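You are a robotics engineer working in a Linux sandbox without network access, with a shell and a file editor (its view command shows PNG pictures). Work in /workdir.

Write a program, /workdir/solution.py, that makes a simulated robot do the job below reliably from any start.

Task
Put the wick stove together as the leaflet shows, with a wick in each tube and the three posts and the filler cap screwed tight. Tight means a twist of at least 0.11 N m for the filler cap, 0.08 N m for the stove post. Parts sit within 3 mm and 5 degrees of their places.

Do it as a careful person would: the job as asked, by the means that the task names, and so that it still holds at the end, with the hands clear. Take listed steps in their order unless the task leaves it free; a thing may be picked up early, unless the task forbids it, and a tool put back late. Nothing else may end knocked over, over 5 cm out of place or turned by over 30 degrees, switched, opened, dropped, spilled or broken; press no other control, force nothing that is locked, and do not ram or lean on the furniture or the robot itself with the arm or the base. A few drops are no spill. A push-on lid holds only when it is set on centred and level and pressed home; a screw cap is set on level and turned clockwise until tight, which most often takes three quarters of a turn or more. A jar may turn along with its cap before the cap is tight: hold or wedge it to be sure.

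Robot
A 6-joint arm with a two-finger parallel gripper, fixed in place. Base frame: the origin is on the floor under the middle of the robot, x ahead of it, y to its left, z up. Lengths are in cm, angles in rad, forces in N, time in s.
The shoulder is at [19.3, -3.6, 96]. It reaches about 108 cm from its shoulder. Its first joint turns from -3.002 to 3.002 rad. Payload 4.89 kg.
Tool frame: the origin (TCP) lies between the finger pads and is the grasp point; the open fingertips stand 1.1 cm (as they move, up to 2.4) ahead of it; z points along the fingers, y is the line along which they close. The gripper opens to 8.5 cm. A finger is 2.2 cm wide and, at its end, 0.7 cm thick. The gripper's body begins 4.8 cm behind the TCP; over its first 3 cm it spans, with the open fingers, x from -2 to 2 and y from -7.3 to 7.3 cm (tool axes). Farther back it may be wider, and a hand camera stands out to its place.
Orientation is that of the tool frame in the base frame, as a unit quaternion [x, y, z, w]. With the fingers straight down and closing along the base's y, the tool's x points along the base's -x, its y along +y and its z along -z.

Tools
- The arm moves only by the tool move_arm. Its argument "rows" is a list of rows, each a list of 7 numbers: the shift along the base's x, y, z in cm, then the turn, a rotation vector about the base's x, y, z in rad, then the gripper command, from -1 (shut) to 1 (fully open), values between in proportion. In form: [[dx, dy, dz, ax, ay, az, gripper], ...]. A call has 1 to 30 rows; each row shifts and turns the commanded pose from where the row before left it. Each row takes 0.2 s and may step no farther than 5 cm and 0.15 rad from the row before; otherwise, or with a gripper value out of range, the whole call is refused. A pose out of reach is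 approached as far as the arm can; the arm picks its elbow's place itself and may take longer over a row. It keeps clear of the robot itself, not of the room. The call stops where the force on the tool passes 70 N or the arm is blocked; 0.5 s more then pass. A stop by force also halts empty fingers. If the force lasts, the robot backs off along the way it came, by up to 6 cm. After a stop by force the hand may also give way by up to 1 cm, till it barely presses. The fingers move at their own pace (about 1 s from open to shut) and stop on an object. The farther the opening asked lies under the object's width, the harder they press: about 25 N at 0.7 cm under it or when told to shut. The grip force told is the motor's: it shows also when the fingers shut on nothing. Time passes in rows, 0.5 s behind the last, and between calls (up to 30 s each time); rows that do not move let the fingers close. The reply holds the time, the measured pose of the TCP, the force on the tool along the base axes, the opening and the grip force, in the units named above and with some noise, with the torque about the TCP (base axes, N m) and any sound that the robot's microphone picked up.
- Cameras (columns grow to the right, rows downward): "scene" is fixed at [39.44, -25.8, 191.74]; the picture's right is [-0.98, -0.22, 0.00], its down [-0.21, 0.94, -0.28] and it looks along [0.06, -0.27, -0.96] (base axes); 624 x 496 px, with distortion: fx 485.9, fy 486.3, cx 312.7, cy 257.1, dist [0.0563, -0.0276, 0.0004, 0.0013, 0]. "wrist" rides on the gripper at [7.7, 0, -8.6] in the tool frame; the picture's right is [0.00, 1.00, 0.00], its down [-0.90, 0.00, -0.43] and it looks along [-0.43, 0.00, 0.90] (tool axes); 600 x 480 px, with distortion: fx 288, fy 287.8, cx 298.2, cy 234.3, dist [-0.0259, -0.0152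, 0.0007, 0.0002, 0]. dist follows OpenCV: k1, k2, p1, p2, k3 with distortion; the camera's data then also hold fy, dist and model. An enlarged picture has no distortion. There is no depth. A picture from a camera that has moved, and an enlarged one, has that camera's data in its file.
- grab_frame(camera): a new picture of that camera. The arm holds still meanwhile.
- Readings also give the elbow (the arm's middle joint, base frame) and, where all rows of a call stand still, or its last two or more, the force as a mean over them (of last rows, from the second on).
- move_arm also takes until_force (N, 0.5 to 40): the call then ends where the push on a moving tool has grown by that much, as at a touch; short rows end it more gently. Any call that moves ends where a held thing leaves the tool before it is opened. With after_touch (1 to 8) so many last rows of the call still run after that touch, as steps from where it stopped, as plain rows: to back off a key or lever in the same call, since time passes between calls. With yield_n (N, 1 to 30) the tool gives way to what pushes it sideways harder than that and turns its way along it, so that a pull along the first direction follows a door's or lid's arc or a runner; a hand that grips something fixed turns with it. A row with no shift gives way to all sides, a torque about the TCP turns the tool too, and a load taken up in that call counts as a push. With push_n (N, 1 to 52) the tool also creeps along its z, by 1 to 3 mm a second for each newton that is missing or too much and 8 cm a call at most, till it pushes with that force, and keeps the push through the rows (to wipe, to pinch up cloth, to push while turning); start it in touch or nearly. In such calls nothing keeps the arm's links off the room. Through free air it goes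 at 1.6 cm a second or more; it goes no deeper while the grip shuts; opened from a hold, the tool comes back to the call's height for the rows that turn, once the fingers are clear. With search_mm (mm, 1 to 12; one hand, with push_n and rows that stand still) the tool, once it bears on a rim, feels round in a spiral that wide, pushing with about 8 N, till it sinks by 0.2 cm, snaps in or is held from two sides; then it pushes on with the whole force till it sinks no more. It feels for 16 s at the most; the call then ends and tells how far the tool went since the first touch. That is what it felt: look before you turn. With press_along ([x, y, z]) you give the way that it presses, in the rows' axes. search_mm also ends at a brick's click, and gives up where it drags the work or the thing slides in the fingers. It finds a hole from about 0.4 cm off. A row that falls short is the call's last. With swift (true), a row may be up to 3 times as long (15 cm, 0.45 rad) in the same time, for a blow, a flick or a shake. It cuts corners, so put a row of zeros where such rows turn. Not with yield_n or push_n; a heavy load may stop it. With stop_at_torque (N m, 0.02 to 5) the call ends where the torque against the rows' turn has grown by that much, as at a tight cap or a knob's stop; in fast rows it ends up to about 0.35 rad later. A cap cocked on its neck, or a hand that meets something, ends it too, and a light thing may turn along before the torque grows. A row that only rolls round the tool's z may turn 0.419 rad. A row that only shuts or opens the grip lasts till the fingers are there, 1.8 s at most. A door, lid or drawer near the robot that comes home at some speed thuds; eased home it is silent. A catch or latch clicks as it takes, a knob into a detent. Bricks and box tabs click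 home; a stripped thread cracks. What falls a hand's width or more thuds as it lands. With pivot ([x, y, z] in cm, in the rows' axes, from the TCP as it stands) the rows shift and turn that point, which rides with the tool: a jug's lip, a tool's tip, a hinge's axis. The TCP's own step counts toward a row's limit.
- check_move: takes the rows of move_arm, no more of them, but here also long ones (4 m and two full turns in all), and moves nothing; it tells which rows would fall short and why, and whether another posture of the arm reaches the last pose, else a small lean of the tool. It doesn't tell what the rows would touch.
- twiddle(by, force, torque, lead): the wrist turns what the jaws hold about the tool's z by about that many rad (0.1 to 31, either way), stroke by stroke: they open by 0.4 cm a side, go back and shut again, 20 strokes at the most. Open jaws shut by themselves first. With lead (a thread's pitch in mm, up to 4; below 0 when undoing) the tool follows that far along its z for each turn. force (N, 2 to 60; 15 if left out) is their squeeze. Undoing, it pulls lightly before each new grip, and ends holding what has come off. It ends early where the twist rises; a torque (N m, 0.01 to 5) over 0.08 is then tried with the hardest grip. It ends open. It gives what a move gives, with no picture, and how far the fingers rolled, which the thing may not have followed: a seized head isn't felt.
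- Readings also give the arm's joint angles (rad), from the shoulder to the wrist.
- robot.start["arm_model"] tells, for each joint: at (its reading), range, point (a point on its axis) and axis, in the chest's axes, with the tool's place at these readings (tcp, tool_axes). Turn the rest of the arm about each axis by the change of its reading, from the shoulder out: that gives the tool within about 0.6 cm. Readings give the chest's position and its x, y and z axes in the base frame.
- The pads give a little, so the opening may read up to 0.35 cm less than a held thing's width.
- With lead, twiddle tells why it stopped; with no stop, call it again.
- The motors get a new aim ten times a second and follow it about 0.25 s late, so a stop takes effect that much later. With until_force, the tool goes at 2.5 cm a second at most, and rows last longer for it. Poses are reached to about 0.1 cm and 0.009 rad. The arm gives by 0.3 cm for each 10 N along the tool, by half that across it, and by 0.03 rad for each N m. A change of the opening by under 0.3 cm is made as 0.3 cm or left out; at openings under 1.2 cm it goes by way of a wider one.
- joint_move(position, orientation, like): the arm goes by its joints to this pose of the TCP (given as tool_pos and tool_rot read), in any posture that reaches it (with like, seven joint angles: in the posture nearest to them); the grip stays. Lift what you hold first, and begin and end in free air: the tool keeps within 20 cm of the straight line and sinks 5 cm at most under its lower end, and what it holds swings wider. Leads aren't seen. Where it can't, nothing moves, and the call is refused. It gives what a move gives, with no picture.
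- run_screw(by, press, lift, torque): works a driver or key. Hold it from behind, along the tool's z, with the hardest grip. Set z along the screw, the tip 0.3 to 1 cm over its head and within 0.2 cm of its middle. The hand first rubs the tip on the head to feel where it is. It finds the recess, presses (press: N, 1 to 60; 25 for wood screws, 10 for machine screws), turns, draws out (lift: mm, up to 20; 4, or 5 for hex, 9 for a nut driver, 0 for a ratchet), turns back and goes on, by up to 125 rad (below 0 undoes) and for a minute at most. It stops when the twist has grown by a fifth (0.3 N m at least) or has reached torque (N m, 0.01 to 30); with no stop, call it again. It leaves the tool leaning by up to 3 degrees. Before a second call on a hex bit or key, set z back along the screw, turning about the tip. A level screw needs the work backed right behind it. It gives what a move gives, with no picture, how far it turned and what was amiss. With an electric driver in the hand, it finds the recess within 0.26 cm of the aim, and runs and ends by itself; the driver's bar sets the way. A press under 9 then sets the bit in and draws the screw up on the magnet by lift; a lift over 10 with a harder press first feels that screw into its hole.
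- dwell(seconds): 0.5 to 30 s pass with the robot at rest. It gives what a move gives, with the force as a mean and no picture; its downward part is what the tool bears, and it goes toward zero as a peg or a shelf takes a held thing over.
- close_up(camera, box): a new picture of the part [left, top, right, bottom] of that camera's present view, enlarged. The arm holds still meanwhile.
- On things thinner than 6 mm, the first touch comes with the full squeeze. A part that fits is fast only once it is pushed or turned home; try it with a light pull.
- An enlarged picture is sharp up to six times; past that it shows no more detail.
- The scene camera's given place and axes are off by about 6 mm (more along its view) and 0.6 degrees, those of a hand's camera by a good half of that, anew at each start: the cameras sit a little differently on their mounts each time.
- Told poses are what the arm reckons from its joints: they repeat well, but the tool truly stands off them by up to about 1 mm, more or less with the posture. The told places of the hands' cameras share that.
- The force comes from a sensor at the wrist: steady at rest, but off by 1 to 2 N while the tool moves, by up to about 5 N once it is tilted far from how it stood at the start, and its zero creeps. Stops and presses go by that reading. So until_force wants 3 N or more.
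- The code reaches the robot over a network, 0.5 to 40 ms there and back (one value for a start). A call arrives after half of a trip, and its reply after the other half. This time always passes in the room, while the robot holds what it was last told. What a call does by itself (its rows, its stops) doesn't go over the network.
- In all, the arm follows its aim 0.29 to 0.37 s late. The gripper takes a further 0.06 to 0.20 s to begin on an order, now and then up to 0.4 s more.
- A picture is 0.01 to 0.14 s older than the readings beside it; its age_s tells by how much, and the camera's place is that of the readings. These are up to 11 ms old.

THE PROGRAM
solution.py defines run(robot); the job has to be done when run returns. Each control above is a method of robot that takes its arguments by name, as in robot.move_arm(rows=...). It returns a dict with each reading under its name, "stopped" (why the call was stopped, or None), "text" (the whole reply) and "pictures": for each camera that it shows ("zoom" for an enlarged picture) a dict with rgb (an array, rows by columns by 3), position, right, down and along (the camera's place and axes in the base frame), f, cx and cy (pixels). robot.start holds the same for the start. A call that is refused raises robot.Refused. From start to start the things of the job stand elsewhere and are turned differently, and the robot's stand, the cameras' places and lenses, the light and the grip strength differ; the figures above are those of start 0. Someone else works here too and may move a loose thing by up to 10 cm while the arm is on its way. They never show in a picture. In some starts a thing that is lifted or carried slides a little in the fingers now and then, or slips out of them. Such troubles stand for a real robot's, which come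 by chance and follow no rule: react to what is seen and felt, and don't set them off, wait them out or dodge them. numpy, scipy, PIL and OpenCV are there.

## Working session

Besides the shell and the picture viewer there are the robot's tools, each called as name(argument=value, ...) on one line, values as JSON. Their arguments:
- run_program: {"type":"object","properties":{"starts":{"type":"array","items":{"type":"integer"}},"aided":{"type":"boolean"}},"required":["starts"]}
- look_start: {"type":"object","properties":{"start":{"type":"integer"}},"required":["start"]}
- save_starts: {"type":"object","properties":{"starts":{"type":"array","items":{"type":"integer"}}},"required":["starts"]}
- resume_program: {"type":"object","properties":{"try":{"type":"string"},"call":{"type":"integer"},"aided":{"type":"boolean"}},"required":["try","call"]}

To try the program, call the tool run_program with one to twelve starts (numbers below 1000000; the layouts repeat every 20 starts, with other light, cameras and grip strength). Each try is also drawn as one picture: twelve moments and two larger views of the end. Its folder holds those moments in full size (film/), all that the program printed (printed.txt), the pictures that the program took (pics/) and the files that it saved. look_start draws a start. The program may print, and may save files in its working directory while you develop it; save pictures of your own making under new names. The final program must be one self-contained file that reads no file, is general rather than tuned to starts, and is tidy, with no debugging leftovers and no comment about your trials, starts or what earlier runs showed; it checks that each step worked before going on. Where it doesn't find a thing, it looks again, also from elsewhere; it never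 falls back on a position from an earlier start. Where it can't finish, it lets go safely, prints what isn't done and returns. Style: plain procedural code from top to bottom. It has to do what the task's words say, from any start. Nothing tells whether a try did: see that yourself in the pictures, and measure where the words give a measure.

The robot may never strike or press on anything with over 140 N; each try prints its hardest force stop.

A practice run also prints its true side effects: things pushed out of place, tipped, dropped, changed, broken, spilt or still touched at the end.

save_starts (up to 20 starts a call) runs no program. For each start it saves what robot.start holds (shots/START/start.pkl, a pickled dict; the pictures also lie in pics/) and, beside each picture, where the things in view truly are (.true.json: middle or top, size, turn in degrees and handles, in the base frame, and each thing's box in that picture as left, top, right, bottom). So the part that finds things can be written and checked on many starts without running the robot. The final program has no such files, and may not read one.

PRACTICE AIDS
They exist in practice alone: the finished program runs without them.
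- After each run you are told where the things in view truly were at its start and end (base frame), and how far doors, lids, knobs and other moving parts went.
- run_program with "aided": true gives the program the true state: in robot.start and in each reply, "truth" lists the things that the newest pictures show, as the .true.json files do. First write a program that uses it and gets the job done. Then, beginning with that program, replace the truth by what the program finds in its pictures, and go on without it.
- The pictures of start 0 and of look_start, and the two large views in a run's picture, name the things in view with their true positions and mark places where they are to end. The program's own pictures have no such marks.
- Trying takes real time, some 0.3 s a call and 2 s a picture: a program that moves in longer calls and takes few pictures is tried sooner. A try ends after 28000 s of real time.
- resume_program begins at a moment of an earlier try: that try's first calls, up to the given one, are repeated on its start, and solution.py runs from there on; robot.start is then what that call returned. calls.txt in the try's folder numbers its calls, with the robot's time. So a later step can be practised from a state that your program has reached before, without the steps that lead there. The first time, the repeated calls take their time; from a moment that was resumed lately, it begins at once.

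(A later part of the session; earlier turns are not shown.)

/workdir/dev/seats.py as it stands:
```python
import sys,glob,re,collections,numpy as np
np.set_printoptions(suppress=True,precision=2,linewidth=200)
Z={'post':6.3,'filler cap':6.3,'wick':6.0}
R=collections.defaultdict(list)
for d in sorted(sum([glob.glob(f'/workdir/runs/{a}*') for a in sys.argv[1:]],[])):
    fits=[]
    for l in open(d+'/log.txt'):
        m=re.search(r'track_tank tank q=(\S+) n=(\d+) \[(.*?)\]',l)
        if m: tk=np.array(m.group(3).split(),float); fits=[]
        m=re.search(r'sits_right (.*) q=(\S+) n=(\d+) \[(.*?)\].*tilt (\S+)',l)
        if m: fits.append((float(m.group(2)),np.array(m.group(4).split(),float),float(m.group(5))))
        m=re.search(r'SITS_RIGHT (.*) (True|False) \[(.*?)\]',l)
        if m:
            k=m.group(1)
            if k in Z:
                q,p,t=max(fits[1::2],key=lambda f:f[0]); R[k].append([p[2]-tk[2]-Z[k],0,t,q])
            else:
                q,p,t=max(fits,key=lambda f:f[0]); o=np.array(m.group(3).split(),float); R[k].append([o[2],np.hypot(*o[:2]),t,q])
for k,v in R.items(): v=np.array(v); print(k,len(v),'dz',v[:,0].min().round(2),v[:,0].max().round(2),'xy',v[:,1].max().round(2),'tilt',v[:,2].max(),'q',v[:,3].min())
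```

```bash
cd /workdir && cat dev/build.sh && python3 dev/sm.py 055 8 2>&1 | head -150
```

```text
#!/bin/bash
cd /workdir/dev; cat p1_arm.py p2_vision.py p3_parts.py p4_find.py p5_look.py p6_hand.py p7_steps.py > ../solution.py
[ -n "$1" ] && cat dbg.py "$@" >> ../solution.py
python3 -m pyflakes ../solution.py 2>/dev/null | head; python3 -m py_compile ../solution.py && wc -l ../solution.py
== 055_start56 ['[574] END t 1233 real 1430']
 twiddle 12.58T 20.00 3.351T 15.88 2.199T 17.62 3.159T
 ins cap0:0.57 plat0:-0.06 chim0:-0.03 spre0:-0.07 chim0:0.04 jack0:0.06 post0:0.34 post0:0.29 post0:1.16 post1:0.29 ring0:0.08
  [345] PLAN_GRASP flame spreader [ 19.283 -84.526  77.051] lean 0.20 roll -0.52
== 055_start57 ['[600] END t 1189 real 1330']
 twiddle 12.30T 18.58T 18.83T 17.80 0.681T
 ins cap0:0.62 plat0:0.01 chim0:-0.00 spre0:-0.02 chim0:0.11 jack0:0.02 post0:0.32 post0:1.15 post1:1.17 post2:0.29 post0:0.26 ring0:0.12
  [46] IDENTIFY filler cap (array([ 54.462, -28.556,  72.931]), np.float64(0.0))
  [46] IDENTIFY flame spreader (array([ 16.36 , -81.399,  72.931]), np.float64(0.0))
  [46] IDENTIFY green jacket (array([ 30.477, -94.884,  72.931]), np.float64(0.0))
  [46] IDENTIFY pan ring (array([ 84.512, -30.853,  72.931]), np.float64(0.0))
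  [46] IDENTIFY burner plate (array([ 68.019, -44.548,  72.931]), np.float64(0.0))
  [46] IDENTIFY middle chimney (array([ 52.617, -79.77 ,  72.931]), np.float64(0.0))
  [46] IDENTIFY narrow chimney (array([ 63.207, -20.289,  72.931]), np.float64(0.0))
  [46] IDENTIFY wick block (array([ 58.189, -36.347,  72.931]), np.float64(0.0))
== 055_start58 ['[561] END t 1144 real 1291']
 twiddle 12.27T 18.78T 18.32 0.332T 17.80 0.681T
 ins cap0:0.61 plat0:-0.01 chim0:-0.02 spre0:0.01 chim0:0.06 jack0:0.07 post0:0.30 post0:0.29 post0:0.33 ring0:0.10
  [71] PLAN_GRASP burner plate [ 82.426 -52.227  76.676] lean 0.10 roll 0.57
  [237] PLAN_GRASP wick [ 65.793 -33.402  80.053] lean 0.10 roll -0.96
  [405] PLAN_GRASP green jacket [ 38.532 -93.479  83.728] lean 0.40 roll 0.06
  [414]#191 check green jacket q0.89 n218 d[-0.09 -0.08  0.08] r[-0.01 -0.   -0.04]
  [419]#192 check green jacket q0.32 n217 d[-0.08  0.03  0.11] r[-0.01 -0.   -0.01]
  [419]#193 check green jacket q0.74 n222 d[-0.44  0.07  0.13] r[-0.02 -0.04 -0.02]
  [471] PLAN_GRASP post [ 33.318 -76.703  86.727] lean 0.20 roll -0.64
  [533] PLAN_GRASP pan ring [ 90.116 -37.695  75.628] lean 0.10 roll 0.30
== 055_start59 ['[567] END t 1207 real 1423']
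 twiddle 12.63T 18.86T 15.88 6.493T 17.97 4.398T
 ins cap0:0.65 plat0:-0.02 chim0:-0.03 spre0:-0.08 chim0:0.04 jack0:0.05 post0:0.27 post0:0.35 post0:0.30 ring0:0.07
  [43] PLAN_GRASP filler cap [ 28.479 -47.212  75.79 ] lean 0.10 roll 1.12
  [349] PLAN_GRASP flame spreader [ 19.292 -65.007  77.002] lean 0.10 roll -0.26
  [555]#243 track tank q0.52 n307 d[-0.08  0.02 -0.01] r[0. 0. 0.]
  [558]#245 track tank q0.52 n233 d[ 0.01 -0.05 -0.  ] r[0. 0. 0.]
  [561]#246 track tank q0.50 n160 d[0.03 0.05 0.01] r[ 0.  0. -0.]
== 055_start60 ['[560] END t 1182 real 1397']
 twiddle 12.25T 19.75 0.559T 15.88 3.56T 17.97 0.681T
 ins cap0:0.66 plat0:-0.03 chim0:-0.07 spre0:-0.02 chim0:0.08 jack0:0.03 post0:0.30 post0:0.27 post0:0.35 ring0:0.06
  [32] PLAN_GRASP filler cap [ 53.794 -83.468  75.822] lean 0.30 roll -0.12
  [192]#103 track tank q0.54 n210 d[ 0.02  0.02 -0.01] r[ 0.  0. -0.]
  [394] PLAN_GRASP green jacket [ 23.899 -96.44   83.692] lean 0.40 roll -0.05
== 055_start61 ['[605] END t 1229 real 1357']
 twiddle 12.27T 18.53T 18.67 0.0T 17.27 1.379T
 ins cap0:0.63 plat0:0.03 chim0:-0.02 spre0:0.00 chim0:0.04 jack0:0.04 post0:0.31 post0:0.31 post0:0.33 ring0:0.07
  [53]#43 check filler cap q0.86 n65 d[-0.02  0.   -0.21] r[-0.   -0.01  0.  ]
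  [70]#50 track tank q0.29 n447 d[ 0.04 -0.02  0.  ] r[ 0.    0.   -0.01]
  [70]#51 track tank q0.29 n447 d[ 0.04 -0.02  0.  ] r[ 0.    0.   -0.01]
  [277] PLAN_GRASP wick [ 72.037 -29.096  80.067] lean 0.10 roll 0.39
  [334] PLAN_GRASP narrow chimney [ 77.432 -17.943  79.304] lean 0.10 roll 0.43
  [376]   move_arm {} 23 z 88.21 F [-0.8, -0.1, -0.5] T [0.01, -0.08, 0.04] w 0.0 heard: thud stopped in row 12: the held thing left the tool; the commanded pose is now the measured one
  [376] TROUBLE the flame spreader has slipped out of the fingers
  [383] IDENTIFY flame spreader (array([ 27.257, -75.864,  72.843]), np.float64(0.0))
== 055_start62 ['[632] END t 1247 real 1359']
 twiddle 12.58T 18.43T 18.74T 16.93 1.937T
 ins cap0:0.65 plat0:-0.02 chim0:-0.01 spre0:-0.06 chim0:0.09 jack0:0.02 post0:0.34 post0:0.28 post0:0.32 ring0:0.07
  [84]   move_arm {'until_force': 8} 9 z 79.06 F [0.1, 0.0, -0.4] T [0.0, 0.02, 0.0] w 0.0 stopped in row 6: the held thing left the tool; the commanded pose is now the measured one
  [84] TROUBLE the burner plate has slipped out of the fingers
  [91] IDENTIFY burner plate (array([ 78.719, -43.639,  72.803]), np.float64(0.0))
  [401]#186 check middle chimney q0.10 n243 d[0.08 0.01 0.  ] r[-0.    0.01 -0.  ]
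  [401]#187 check middle chimney q0.09 n240 d[-0.04  0.   -0.01] r[ 0.   -0.01  0.  ]
  [401]#188 check middle chimney q0.11 n256 d[ 0.03 -0.01 -0.  ] r[0. 0. 0.]
  [401]#189 check middle chimney q0.11 n263 d[0.03 0.04 0.04] r[-0.01  0.   -0.  ]
  [401] TROUBLE the middle chimney has slipped in the fingers
== 055_start63 ['[576] END t 1225 real 1377']
 twiddle 12.82T 18.27T 15.70 2.199T 17.97 0.663T
 ins cap0:0.62 plat0:-0.03 chim0:-0.00 spre0:-0.01 chim0:0.05 jack0:-0.00 post0:0.27 post0:0.24 post0:0.33 ring0:0.07
  [84] IDENTIFY burner plate (array([ 62.766, -54.106,  72.827]), np.float64(0.0))
  [111] PLAN_GRASP wick [ 54.405 -39.919  80.051] lean 0.10 roll 0.94
  [384] PLAN_GRASP middle chimney [ 53.11  -77.852  82.136] lean 0.10 roll -0.66
== 055_start64 ['[558] END t 1146 real 1341']
 twiddle 12.28T 18.76T 18.32 0.332T 17.27 1.414T
 ins cap0:0.64 plat0:-0.01 chim0:-0.02 spre0:-0.01 chim0:0.08 jack0:0.04 post0:0.35 post0:0.32 post0:0.30 ring0:0.11
  [394] PLAN_GRASP green jacket [ 41.504 -89.223  83.743] lean 0.30 roll 0.02
  [459] PLAN_GRASP post [ 34.898 -64.726  86.691] lean 0.10 roll -0.50
  [482]#216 track tank q0.50 n135 d[ 0.02  0.01 -0.  ] r[0. 0. 0.]
  [493] PLAN_GRASP post [ 38.336 -61.322  86.691] lean 0.10 roll 1.53
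  [527] PLAN_GRASP pan ring [ 97.194 -29.93   75.796] lean 0.30 roll -0.63
  [542]#236 check pan ring q0.27 n289 d[0.06 0.01 0.04] r[ 0.   -0.02  0.01]
== 055_start65 ['[571] END t 1188 real 1353']
 twiddle 12.53T 18.85T 15.53 3.159T 17.45 1.484T
 ins cap0:0.61 plat0:-0.03 chim0:-0.02 spre0:-0.02 chim0:0.03 jack0:-0.04 post0:0.27 post0:0.34 post0:0.32 ring0:0.08

== 055_start66 ['[588] END t 1203 real 1350']
 twiddle 12.44T 18.48T 16.05 2.251T 17.45 3.159T
 ins cap0:0.64 plat0:-0.03 chim0:0.00 spre0:-0.01 chim0:0.09 jack0:-0.00 post0:0.35 post0:0.33 post0:0.34 ring0:0.11
  [43] PLAN_GRASP filler cap [ 16.596 -63.708  75.741] lean 0.10 roll 0.57
  [104] PLAN_GRASP wick [ 53.588 -37.473  80.057] lean 0.10 roll 1.58
  [556]#234 check pan ring q0.11 n285 d[ 0.1  -0.   -0.05] r[ 0.01 -0.02  0.02]
  [556]#235 check pan ring q0.44 n346 d[0.16 0.04 0.1 ] r[-0.01  0.04 -0.01]
  [556]#237 check pan ring q0.47 n350 d[0.13 0.02 0.12] r[-0.02  0.03  0.  ]
== 055_start67 ['[569] END t 1159 real 1321']
 twiddle 12.09T 18.46T 18.67 0.14T 17.10 1.379T
 ins cap0:0.65 plat0:-0.02 chim0:-0.01 spre0:-0.03 chim0:0.05 jack0:0.06 post0:0.31 post0:0.31 post0:0.29 ring0:0.10
  [36] PLAN_GRASP filler cap [ 69.817 -71.764  75.922] lean 0.30 roll 0.72
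  [263] PLAN_GRASP wick [ 73.374 -25.561  80.116] lean 0.10 roll -0.01
  [471] PLAN_GRASP post [ 36.225 -60.845  86.791] lean 0.20 roll -0.54
  [481]#213 check post q0.90 n101 d[ 0.2   0.07 -0.04] r[0.   0.02 0.  ]
  [490]#217 track tank q0.41 n63 d[-0.17  0.02 -0.  ] r[ 0.  0. -0.]
  [494]#219 track tank q0.28 n75 d[-0.09  0.02 -0.  ] r[0. 0. 0.]
  [560]#243 track tank q0.53 n209 d[-0.04  0.06  0.  ] r[0. 0. 0.]
  [563]#244 track tank q0.51 n162 d[ 0.03 -0.02 -0.  ] r[ 0.  0. -0.]
```

```bash
cd /workdir && python3 dev/seats.py 055 2>&1 | head -60; wc -l dev/p*.py
```

```text
filler cap 12 dz -0.05 0.13 xy 0.0 tilt 0.009 q 0.9
burner plate 12 dz -0.05 0.0 xy 0.1 tilt 0.006 q 0.9
wick 96 dz -0.16 0.16 xy 0.0 tilt 0.009 q 0.82
narrow chimney 12 dz -0.06 -0.0 xy 0.06 tilt 0.005 q 0.88
flame spreader 12 dz -0.04 0.04 xy 0.09 tilt 0.008 q 0.81
middle chimney 12 dz -0.04 0.03 xy 0.13 tilt 0.006 q 0.88
green jacket 12 dz -0.04 0.02 xy 0.16 tilt 0.005 q 0.84
post 36 dz -0.06 0.12 xy 0.0 tilt 0.002 q 0.79
pan ring 12 dz -0.01 0.08 xy 0.11 tilt 0.006 q 0.83
  190 dev/p1_arm.py
  269 dev/p2_vision.py
  139 dev/p3_parts.py
   66 dev/p4_find.py
  304 dev/p5_look.py
  476 dev/p6_hand.py
   80 dev/p7_steps.py
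    5 dev/pic.py
   22 dev/posts.py
   41 dev/probe1.py
   15 dev/probe2.py
   10 dev/probe3.py
 1617 total
```

```bash
cd /workdir && dev/build.sh && sed -n 1,460p solution.py
```

```text
1524 ../solution.py
"""Assembles the wick stove in the order of its leaflet.

Lengths are in cm, angles in rad. A pose is a pair (position, rotation matrix).
"""
from types import SimpleNamespace

import cv2
import numpy as np
from scipy.spatial.transform import Rotation

# ---------------------------------------------------------------- poses

UP = np.array([0.0, 0.0, 1.0])
ORIGIN = (np.zeros(3), np.eye(3))
FINGERS_DOWN = np.diag([-1.0, 1.0, -1.0])


def turn(vector):
    return Rotation.from_rotvec(vector).as_matrix()


def turn_between(start, end):
    return Rotation.from_matrix(end @ start.T).as_rotvec()


def spin(angle):
    return turn(angle * UP)


def ray(angle):
    return np.array([np.cos(angle), np.sin(angle), 0.0])


def wrap(angle, period=2 * np.pi):
    return (angle + period / 2) % period - period / 2


def bearing(vector):
    return np.arctan2(vector[1], vector[0])


def flat_distance(a, b):
    return np.linalg.norm((np.asarray(a) - np.asarray(b))[..., :2], axis=-1)


def chain(a, b):
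    return a[0] + a[1] @ b[0], a[1] @ b[1]


def invert(pose):
    return -pose[1].T @ pose[0], pose[1].T


def carry(pose, points):
    return pose[0] + np.asarray(points) @ pose[1].T


def shifted(pose, shift):
    return pose[0] + shift, pose[1]


def tilt_of(pose):
    return np.arccos(np.clip(pose[1][2, 2], -1, 1))


def lies(pose):
    return tilt_of(pose) > 1.0


def swung(pose, rotation, pivot):
    return pivot + rotation @ (pose[0] - pivot), rotation @ pose[1]


def hand_turn(heading, lean=0.0):
    """Fingers down, camera facing along heading; lean swings the fingers that way."""
    return spin(heading) @ FINGERS_DOWN @ turn([0.0, -lean, 0.0])


def heading_of(rotation):
    return bearing(rotation[:, 1]) - np.pi / 2


# ---------------------------------------------------------------- the arm

FULL_OPENING = 8.5
BASE_AXIS = np.array([6.0, 0.0, 96.0])
SIDE_OFFSET = 13.4
ARM_LENGTH = 81.7
WRIST_LINK, HAND_LENGTH = 10.0, 24.2
ROLL_RANGE = 2.9

# Mount: the hand camera's told pose on the tool; lens: its true pose, seen from the told one.
# Bias: what brings the tool's readings in line with the camera's.
arm = SimpleNamespace(robot=None, reply=None, pose=None, on=None, grip=1.0, slipped=False,
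                      mount=None, lens=ORIGIN, bias=ORIGIN, optics=None)


class Trouble(Exception):
    """A step did not work out."""


def tip_length(opening):
    """How far the fingertips stand ahead of the TCP."""
    return 5.7 * np.sqrt(1 - (opening / 11.4 - 0.103) ** 2) - 3.27


def arm_heading(position):
    """The hand's heading at which the last joint is in the middle of its range."""
    out = position - BASE_AXIS
    return bearing(out) - np.arcsin(SIDE_OFFSET / max(np.hypot(*out[:2]), 20.0))


def roll_of(pose):
    return wrap(heading_of(pose[1]) - arm_heading(pose[0]))


def wrist_points(pose):
    """Where the two outer wrist joints lie for this pose of the TCP."""
    outer = pose[0] - HAND_LENGTH * pose[1][:, 2]
    side = ray(arm_heading(outer) + np.pi / 2)
    link = np.cross(pose[1][:, 2], side)
    inner = outer - WRIST_LINK * link / np.linalg.norm(link)
    return outer, inner, side


def reachable(pose, spare=1.0):
    _, inner, side = wrist_points(pose)
    stretch = np.linalg.norm(inner - SIDE_OFFSET * side - BASE_AXIS)
    return 25 < stretch < ARM_LENGTH - spare and abs(roll_of(pose)) < ROLL_RANGE


def read_pose(reply):
    return np.array(reply["tool_pos"], float), Rotation.from_quat(reply["tool_rot"]).as_matrix()


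def take_reply(reply):
    position, rotation = read_pose(reply)
    arm.reply, arm.pose = reply, (position + arm.bias[0], arm.bias[1] @ rotation)
    return reply


def send(rows, **options):
    """Runs the rows; tells why they were stopped, if they were."""
    rows = [[float(x) for x in row] for row in rows]
    for first in range(0, len(rows), 30):
        if take_reply(arm.robot.move_arm(rows=rows[first:first + 30], **options))["stopped"]:
            break
    if "left the tool" in (arm.reply["stopped"] or "") and riders(arm):
        arm.slipped = True
        raise Trouble(f"the {riders(arm)[0].kind.name} has slipped out of the fingers")
    return arm.reply["stopped"]


def rows_through(poses, step):
    """Rows from the present pose through the given ones, turning the way the wrist can."""
    rows, last = [], arm.pose
    for goal in poses:
        first = last
        headings = [arm_heading(p[0]) + roll_of(p) for p in (first, goal)]
        leans = [spin(-h) @ p[1] for h, p in zip(headings, (first, goal))]
        swing = turn_between(*leans)
        angle = np.hypot(headings[1] - headings[0], np.linalg.norm(swing))
        count = int(max(np.linalg.norm(goal[0] - first[0]) / step, angle / 0.14)) + 1
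        for part in np.arange(1, count + 1) / count:
            pose = (first[0] + part * (goal[0] - first[0]),
                    spin(headings[0] + part * (headings[1] - headings[0]))
                    @ turn(part * swing) @ leans[0])
            rows.append([*(pose[0] - last[0]), *turn_between(last[1], pose[1]), arm.grip])
            last = pose
    return rows


def move(*poses, step=4.5, **options):
    return send(rows_through(poses, step), **options)


def settle(pose):
    """Trims away what is left between the hand and a pose that it has just gone to."""
    for _ in range(3):
        if (np.linalg.norm(pose[0] - arm.pose[0]) < 0.06
                and np.linalg.norm(turn_between(arm.pose[1], pose[1])) < 0.007):
            break
        move(pose)


def set_opening(opening):
    arm.grip, arm.slipped = float(np.clip(2 * opening / FULL_OPENING - 1, -1, 1)), False
    send([[0, 0, 0, 0, 0, 0, arm.grip]])


# ---------------------------------------------------------------- shapes
# A shape has solids, which hide what lies behind them, and edges to look for in pictures.


def barrel(radius, low, high, bore=0.0, at=(0.0, 0.0)):
    return SimpleNamespace(round=True, radius=radius, bore=bore, low=low, high=high,
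                           at=np.array([at[0], at[1], 0.0]))


def brick(low, high, angle=0.0):
    return SimpleNamespace(round=False, low=np.array(low, float), high=np.array(high, float),
                           axes=spin(angle))


def hoop(radius, z, at=(0.0, 0.0)):
    """Points and tangents of a level circle."""
    count = int(np.clip(30 * radius, 20, 100))
    angles = (np.arange(count) + 0.5) * 2 * np.pi / count
    cos, sin, zero = np.cos(angles), np.sin(angles), np.zeros(count)
    return np.stack([at[0] + radius * cos, at[1] + radius * sin, z + zero, -sin, cos, zero], 1)


def line(start, end, count=12):
    along = np.subtract(end, start)
    points = start + np.outer((np.arange(count) + 0.5) / count, along)
    return np.hstack([points, np.tile(along / np.linalg.norm(along), (count, 1))])


def shape(solids, edges, flanks=()):
    """Flanks are barrels whose two outlines count as edges, too."""
    return SimpleNamespace(solids=list(solids), edges=np.vstack(edges), flanks=list(flanks))


def slab_span(start, along, low, high):
    """The part of each segment that lies between two planes."""
    along = np.where(np.abs(along) < 1e-9, 1e-9, along)
    a, b = (low - start) / along, (high - start) / along
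    return np.minimum(a, b), np.maximum(a, b)


def hidden(points, eye, solids, shrink=0.02):
    """Tells for each point whether a solid stands between it and the eye."""
    blocked = np.zeros(len(points), bool)
    for solid in solids:
        if solid.round:
            start, along = points - solid.at, eye - points
            enter, leave = slab_span(start[:, 2], along[:, 2], solid.low + shrink, solid.high - shrink)
            enter, leave = np.maximum(enter, 0), np.minimum(leave, 1)
            start, along = start[:, :2], along[:, :2]
            closest = -(start * along).sum(1) / ((along * along).sum(1) + 1e-9)
            near, first, last = (np.linalg.norm(start + t[:, None] * along, axis=1)
                                 for t in (np.clip(closest, enter, leave), enter, leave))
            blocked |= ((enter < leave) & (near < solid.radius - shrink)
                        & (np.maximum(first, last) > solid.bore + shrink * (solid.bore > 0)))
        else:
            enter, leave = slab_span(points @ solid.axes, (eye - points) @ solid.axes,
                                     solid.low + shrink, solid.high - shrink)
            blocked |= np.maximum(enter.max(1), 0) < np.minimum(leave.min(1), 1)
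    return blocked


def distances(points, solids):
    """How far each point lies from the nearest of the solids."""
    nearest = np.full(points.shape[:-1], np.inf)
    for solid in solids:
        if solid.round:
            out = flat_distance(points, solid.at)
            gaps = np.stack([np.maximum(out - solid.radius, solid.bore - out),
                             np.maximum(points[..., 2] - solid.high, solid.low - points[..., 2])], -1)
        else:
            gaps = np.maximum(points @ solid.axes - solid.high, solid.low - points @ solid.axes)
        nearest = np.minimum(nearest, np.linalg.norm(np.maximum(gaps, 0), axis=-1))
    return nearest


def hand_solids(opening):
    """Fingers, links and palm in the tool frame."""
    half, tip = opening / 2, tip_length(opening)
    solids = [brick((-3.2, -4.0, -14), (3.2, 4.0, -6.5))]
    for angle in (0, np.pi):
        solids.append(brick((-1.2, half - 0.04, tip - 4.0), (1.2, half + 1.35, tip + 0.08), angle))
        solids.append(brick((-2.0, 0.6 * half, -9.0), (2.0, half + 3.4, tip - 4.4), angle))
    return solids


def body_solids(opening):
    """Knuckles, body and camera in the tool frame."""
    span = 5.0 + 0.28 * opening
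    return [brick((-2.0, -span, -9.5), (2.0, span, -6.0)), barrel(3.9, -24, -8.0),
            brick((-5.6, -1.8, -13.0), (0.0, 1.8, -8.8)), brick((4.0, -1.9, -13.5), (10.2, 1.9, -8.3))]


def outline(view, form, pose):
    """The edge points of a shape that the view can see, and their tangents, in its own frame."""
    eye = carry(invert(pose), view.pose[0])
    edges = [form.edges]
    for flank in form.flanks:
        distance = flat_distance(eye, flank.at)
        if distance > 1.5 * flank.radius:
            for side in (-1, 1):
                angle = bearing(eye - flank.at) + side * np.arccos(flank.radius / distance)
                foot = flank.at + flank.radius * ray(angle)
                count = int(np.clip(5 * (flank.high - flank.low), 6, 30))
                edges.append(line(foot + flank.low * UP, foot + flank.high * UP, count))
    edges = np.vstack(edges)
    edges = edges[~hidden(edges[:, :3], eye, form.solids)]
    points = carry(pose, edges[:, :3])
    keep = in_view(view, points, 4)
    for place, solids in view.blockers:
        back = invert(place)
        keep &= ~hidden(carry(back, points), carry(back, view.pose[0]), solids)
    return edges[keep, :3], edges[keep, 3:]


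# ---------------------------------------------------------------- pictures


def make_view(picture):
    axes = np.array([picture["right"], picture["down"], picture["along"]], float).T
    told = (np.array(picture["position"], float), Rotation.from_matrix(axes).as_matrix())
    rgb = np.asarray(picture["rgb"], np.float32)
    smooth, level = cv2.GaussianBlur(rgb, (0, 0), 0.8), cv2.GaussianBlur(rgb, (0, 0), 4) + 15
    slopes = [cv2.Sobel(smooth, -1, *order) / (8 * level) for order in ((1, 0), (0, 1))]
    return SimpleNamespace(
        rgb=rgb, slopes=slopes, told=told, pose=told, blockers=[], masks=None,
        free=np.ones(rgb.shape[:2], np.float32),
        focal=np.array([picture["f"], picture.get("fy", picture["f"])]),
        centre=np.array([picture["cx"], picture["cy"]]), dist=picture.get("dist"))


def project(view, points):
    local = (points - view.pose[0]) @ view.pose[1]
    flat = local[..., :2] / np.maximum(local[..., 2:], 1e-3)
    if view.dist is not None:
        k1, k2, p1, p2 = view.dist[:4]
        x, y = np.clip(flat[..., 0], -9, 9), np.clip(flat[..., 1], -9, 9)
        r2 = np.minimum(x * x + y * y, 2.2)
        scale = 1 + k1 * r2 + k2 * r2 * r2
        flat = np.stack([x * scale + 2 * p1 * x * y + p2 * (r2 + 2 * x * x),
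                         y * scale + 2 * p2 * x * y + p1 * (r2 + 2 * y * y)], -1)
    return flat * view.focal + view.centre


def in_view(view, points, margin=0):
    pixels = project(view, points)
    return ((pixels >= margin) & (pixels <= np.array(view.rgb.shape[1::-1]) - 1 - margin)).all(-1)


def pixel_size(view, point):
    return (point - view.pose[0]) @ view.pose[1][:, 2] / view.focal[0]


def sample(image, pixels):
    """The image at an array of pixel places with two leading axes."""
    return cv2.remap(image, pixels.astype(np.float32), None, cv2.INTER_LINEAR)


def normals_in(view, points, tangents):
    along = project(view, points + 0.01 * tangents) - project(view, points)
    along /= np.linalg.norm(along, axis=-1, keepdims=True) + 1e-9
    return np.stack([along[..., 1], -along[..., 0]], -1)


def edge_field(gx, gy, soft=0.06):
    """Edge direction as a doubled angle, with a length that saturates with the contrast."""
    xx, xy, yy = (gx * gx).sum(-1), (gx * gy).sum(-1), (gy * gy).sum(-1)
    strength = np.sqrt(xx + yy) + 1e-6
    return np.dstack([xx - yy, 2 * xy]) / (strength * (strength + soft))[..., None]


# ---------------------------------------------------------------- fitting shapes to pictures


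def sweep(views, form, poses, shifts, step):
    """The best of the poses, each tried at all the shifts, which lie a step apart."""
    scores = np.zeros((len(poses), len(shifts)))
    for view in views:
        blur = max(0.4 * step / pixel_size(view, poses[0][0]), 0.5)
        field = cv2.GaussianBlur(edge_field(*view.slopes), (0, 0), blur)
        for score, pose in zip(scores, poses):
            points, tangents = outline(view, form, pose)
            if len(points) < 10:
                continue
            every = len(points) // 350 + 1
            points = carry(pose, points[::every])
            nx, ny = normals_in(view, points, tangents[::every] @ pose[1].T).T
            seen = sample(field, project(view, points + shifts[:, None]))
            score += (seen[..., 0] * (nx * nx - ny * ny) + seen[..., 1] * 2 * nx * ny).mean(1)
    best, shift = np.unravel_index(scores.argmax(), scores.shape)
    return shifted(poses[best], shifts[shift])


def grid(step, *spans):
    """Shifts on a lattice that reaches out to each of the given vectors, either way."""
    shifts = np.zeros((1, 3))
    for span in spans:
        count = int(np.ceil(np.linalg.norm(span) / step))
        offsets = np.outer(np.linspace(-1, 1, 2 * count + 1), span)
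        shifts = (shifts[:, None] + offsets).reshape(-1, 3)
    return shifts


def level_sweep(views, form, poses, slack, step):
    """The best of the poses, each tried within slack of its place at the same height."""
    return sweep(views, form, poses, grid(step, slack * ray(0), slack * ray(np.pi / 2)), step)


def match_edges(view, form, pose, reach):
    """For each visible edge point: the nearest clear edge in the picture, and a weight."""
    local, tangents = outline(view, form, pose)
    if len(local) == 0:
        return local, np.zeros((0, 2)), np.zeros((0, 2)), np.zeros(0)
    points = carry(pose, local)
    pixels, normals = project(view, points), normals_in(view, points, tangents @ pose[1].T)
    along = normals[:, ::-1] * (-1, 1)
    offsets = np.arange(-reach - 1, reach + 1.01, 0.5)
    probes = pixels[:, None] + offsets[:, None] * normals[:, None]
    gx, gy = (sum(sample(slope, probes + k * along[:, None]) for k in (-1.5, 0, 1.5)) / 3
              for slope in view.slopes)
    across, lengthwise = (np.linalg.norm(gx * d[:, :1, None] + gy * d[:, 1:, None], axis=2)
                          for d in (normals, along))
    before, middle, after = across[:, :-2], across[:, 1:-1], across[:, 2:]
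    peak = (middle >= before) & (middle > after) & (lengthwise[:, 1:-1] < 0.6 * middle)
    clarity = peak * np.clip(middle - 0.015, 0, None) / (middle + 0.04)
    best = (clarity * np.exp(-(offsets[1:-1] / reach) ** 2)).argmax(1)
    before, middle, after, weight = (a[np.arange(len(best)), best] for a in (before, middle, after, clarity))
    offset = offsets[best + 1] + np.clip(0.25 * (after - before) / (2 * middle - before - after + 1e-9), -0.5, 0.5)
    return local, pixels + offset[:, None] * normals, normals, weight


def solve(misses, weights, values, spreads, scale):
    """Robust least squares; each value is drawn toward zero according to its spread."""
    values, free = values.copy(), np.flatnonzero(spreads)
    for _ in range(4):
        miss = misses(values)
        slope = np.stack([(misses(values + 1e-4 * np.eye(len(values))[k]) - miss) / 1e-4 for k in free], 1)
        trust = weights / (1 + (miss / scale) ** 2) ** 2
        pull = 1 / spreads[free] ** 2
        values[free] -= np.linalg.solve(slope.T @ (trust[:, None] * slope) + np.diag(pull),
                                        slope.T @ (trust * miss) + pull * values[free])
    return values


def refine(views, form, pose, spreads, axes=np.eye(3), reach=5.0, pivot=None):
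    """Fits the pose to the edges. Spreads: how far it may shift and turn about the axes.

    Returns the pose and the share of its visible edges that the pictures bear out.
    """
    pivot = pose[0] if pivot is None else pivot

    def posed(values):
        return shifted(swung(pose, turn(axes @ values[3:]), pivot), axes @ values[:3])

    def misses(values):
        place = posed(values)
        return np.concatenate([((project(view, carry(place, local)) - found) * normals).sum(1)
                               for view, (local, found, normals, _) in zip(views, matches)])

    values = np.zeros(6)
    close = max(1.2, 0.03 / pixel_size(views[0], pose[0]))
    for width in (reach * close / 1.2, 2.5 * close, 2 * close, 1.7 * close):
        matches = [match_edges(view, form, posed(values), width) for view in views]
        weights = np.concatenate([match[3] for match in matches])
        if len(weights) < 15:
            return pose, 0.0
        values = solve(misses, weights, values, np.asarray(spreads, float), 0.6 * width)
    return posed(values), float(np.mean((np.abs(misses(values)) < close) & (weights > 0.15)))


# ---------------------------------------------------------------- the parts
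```

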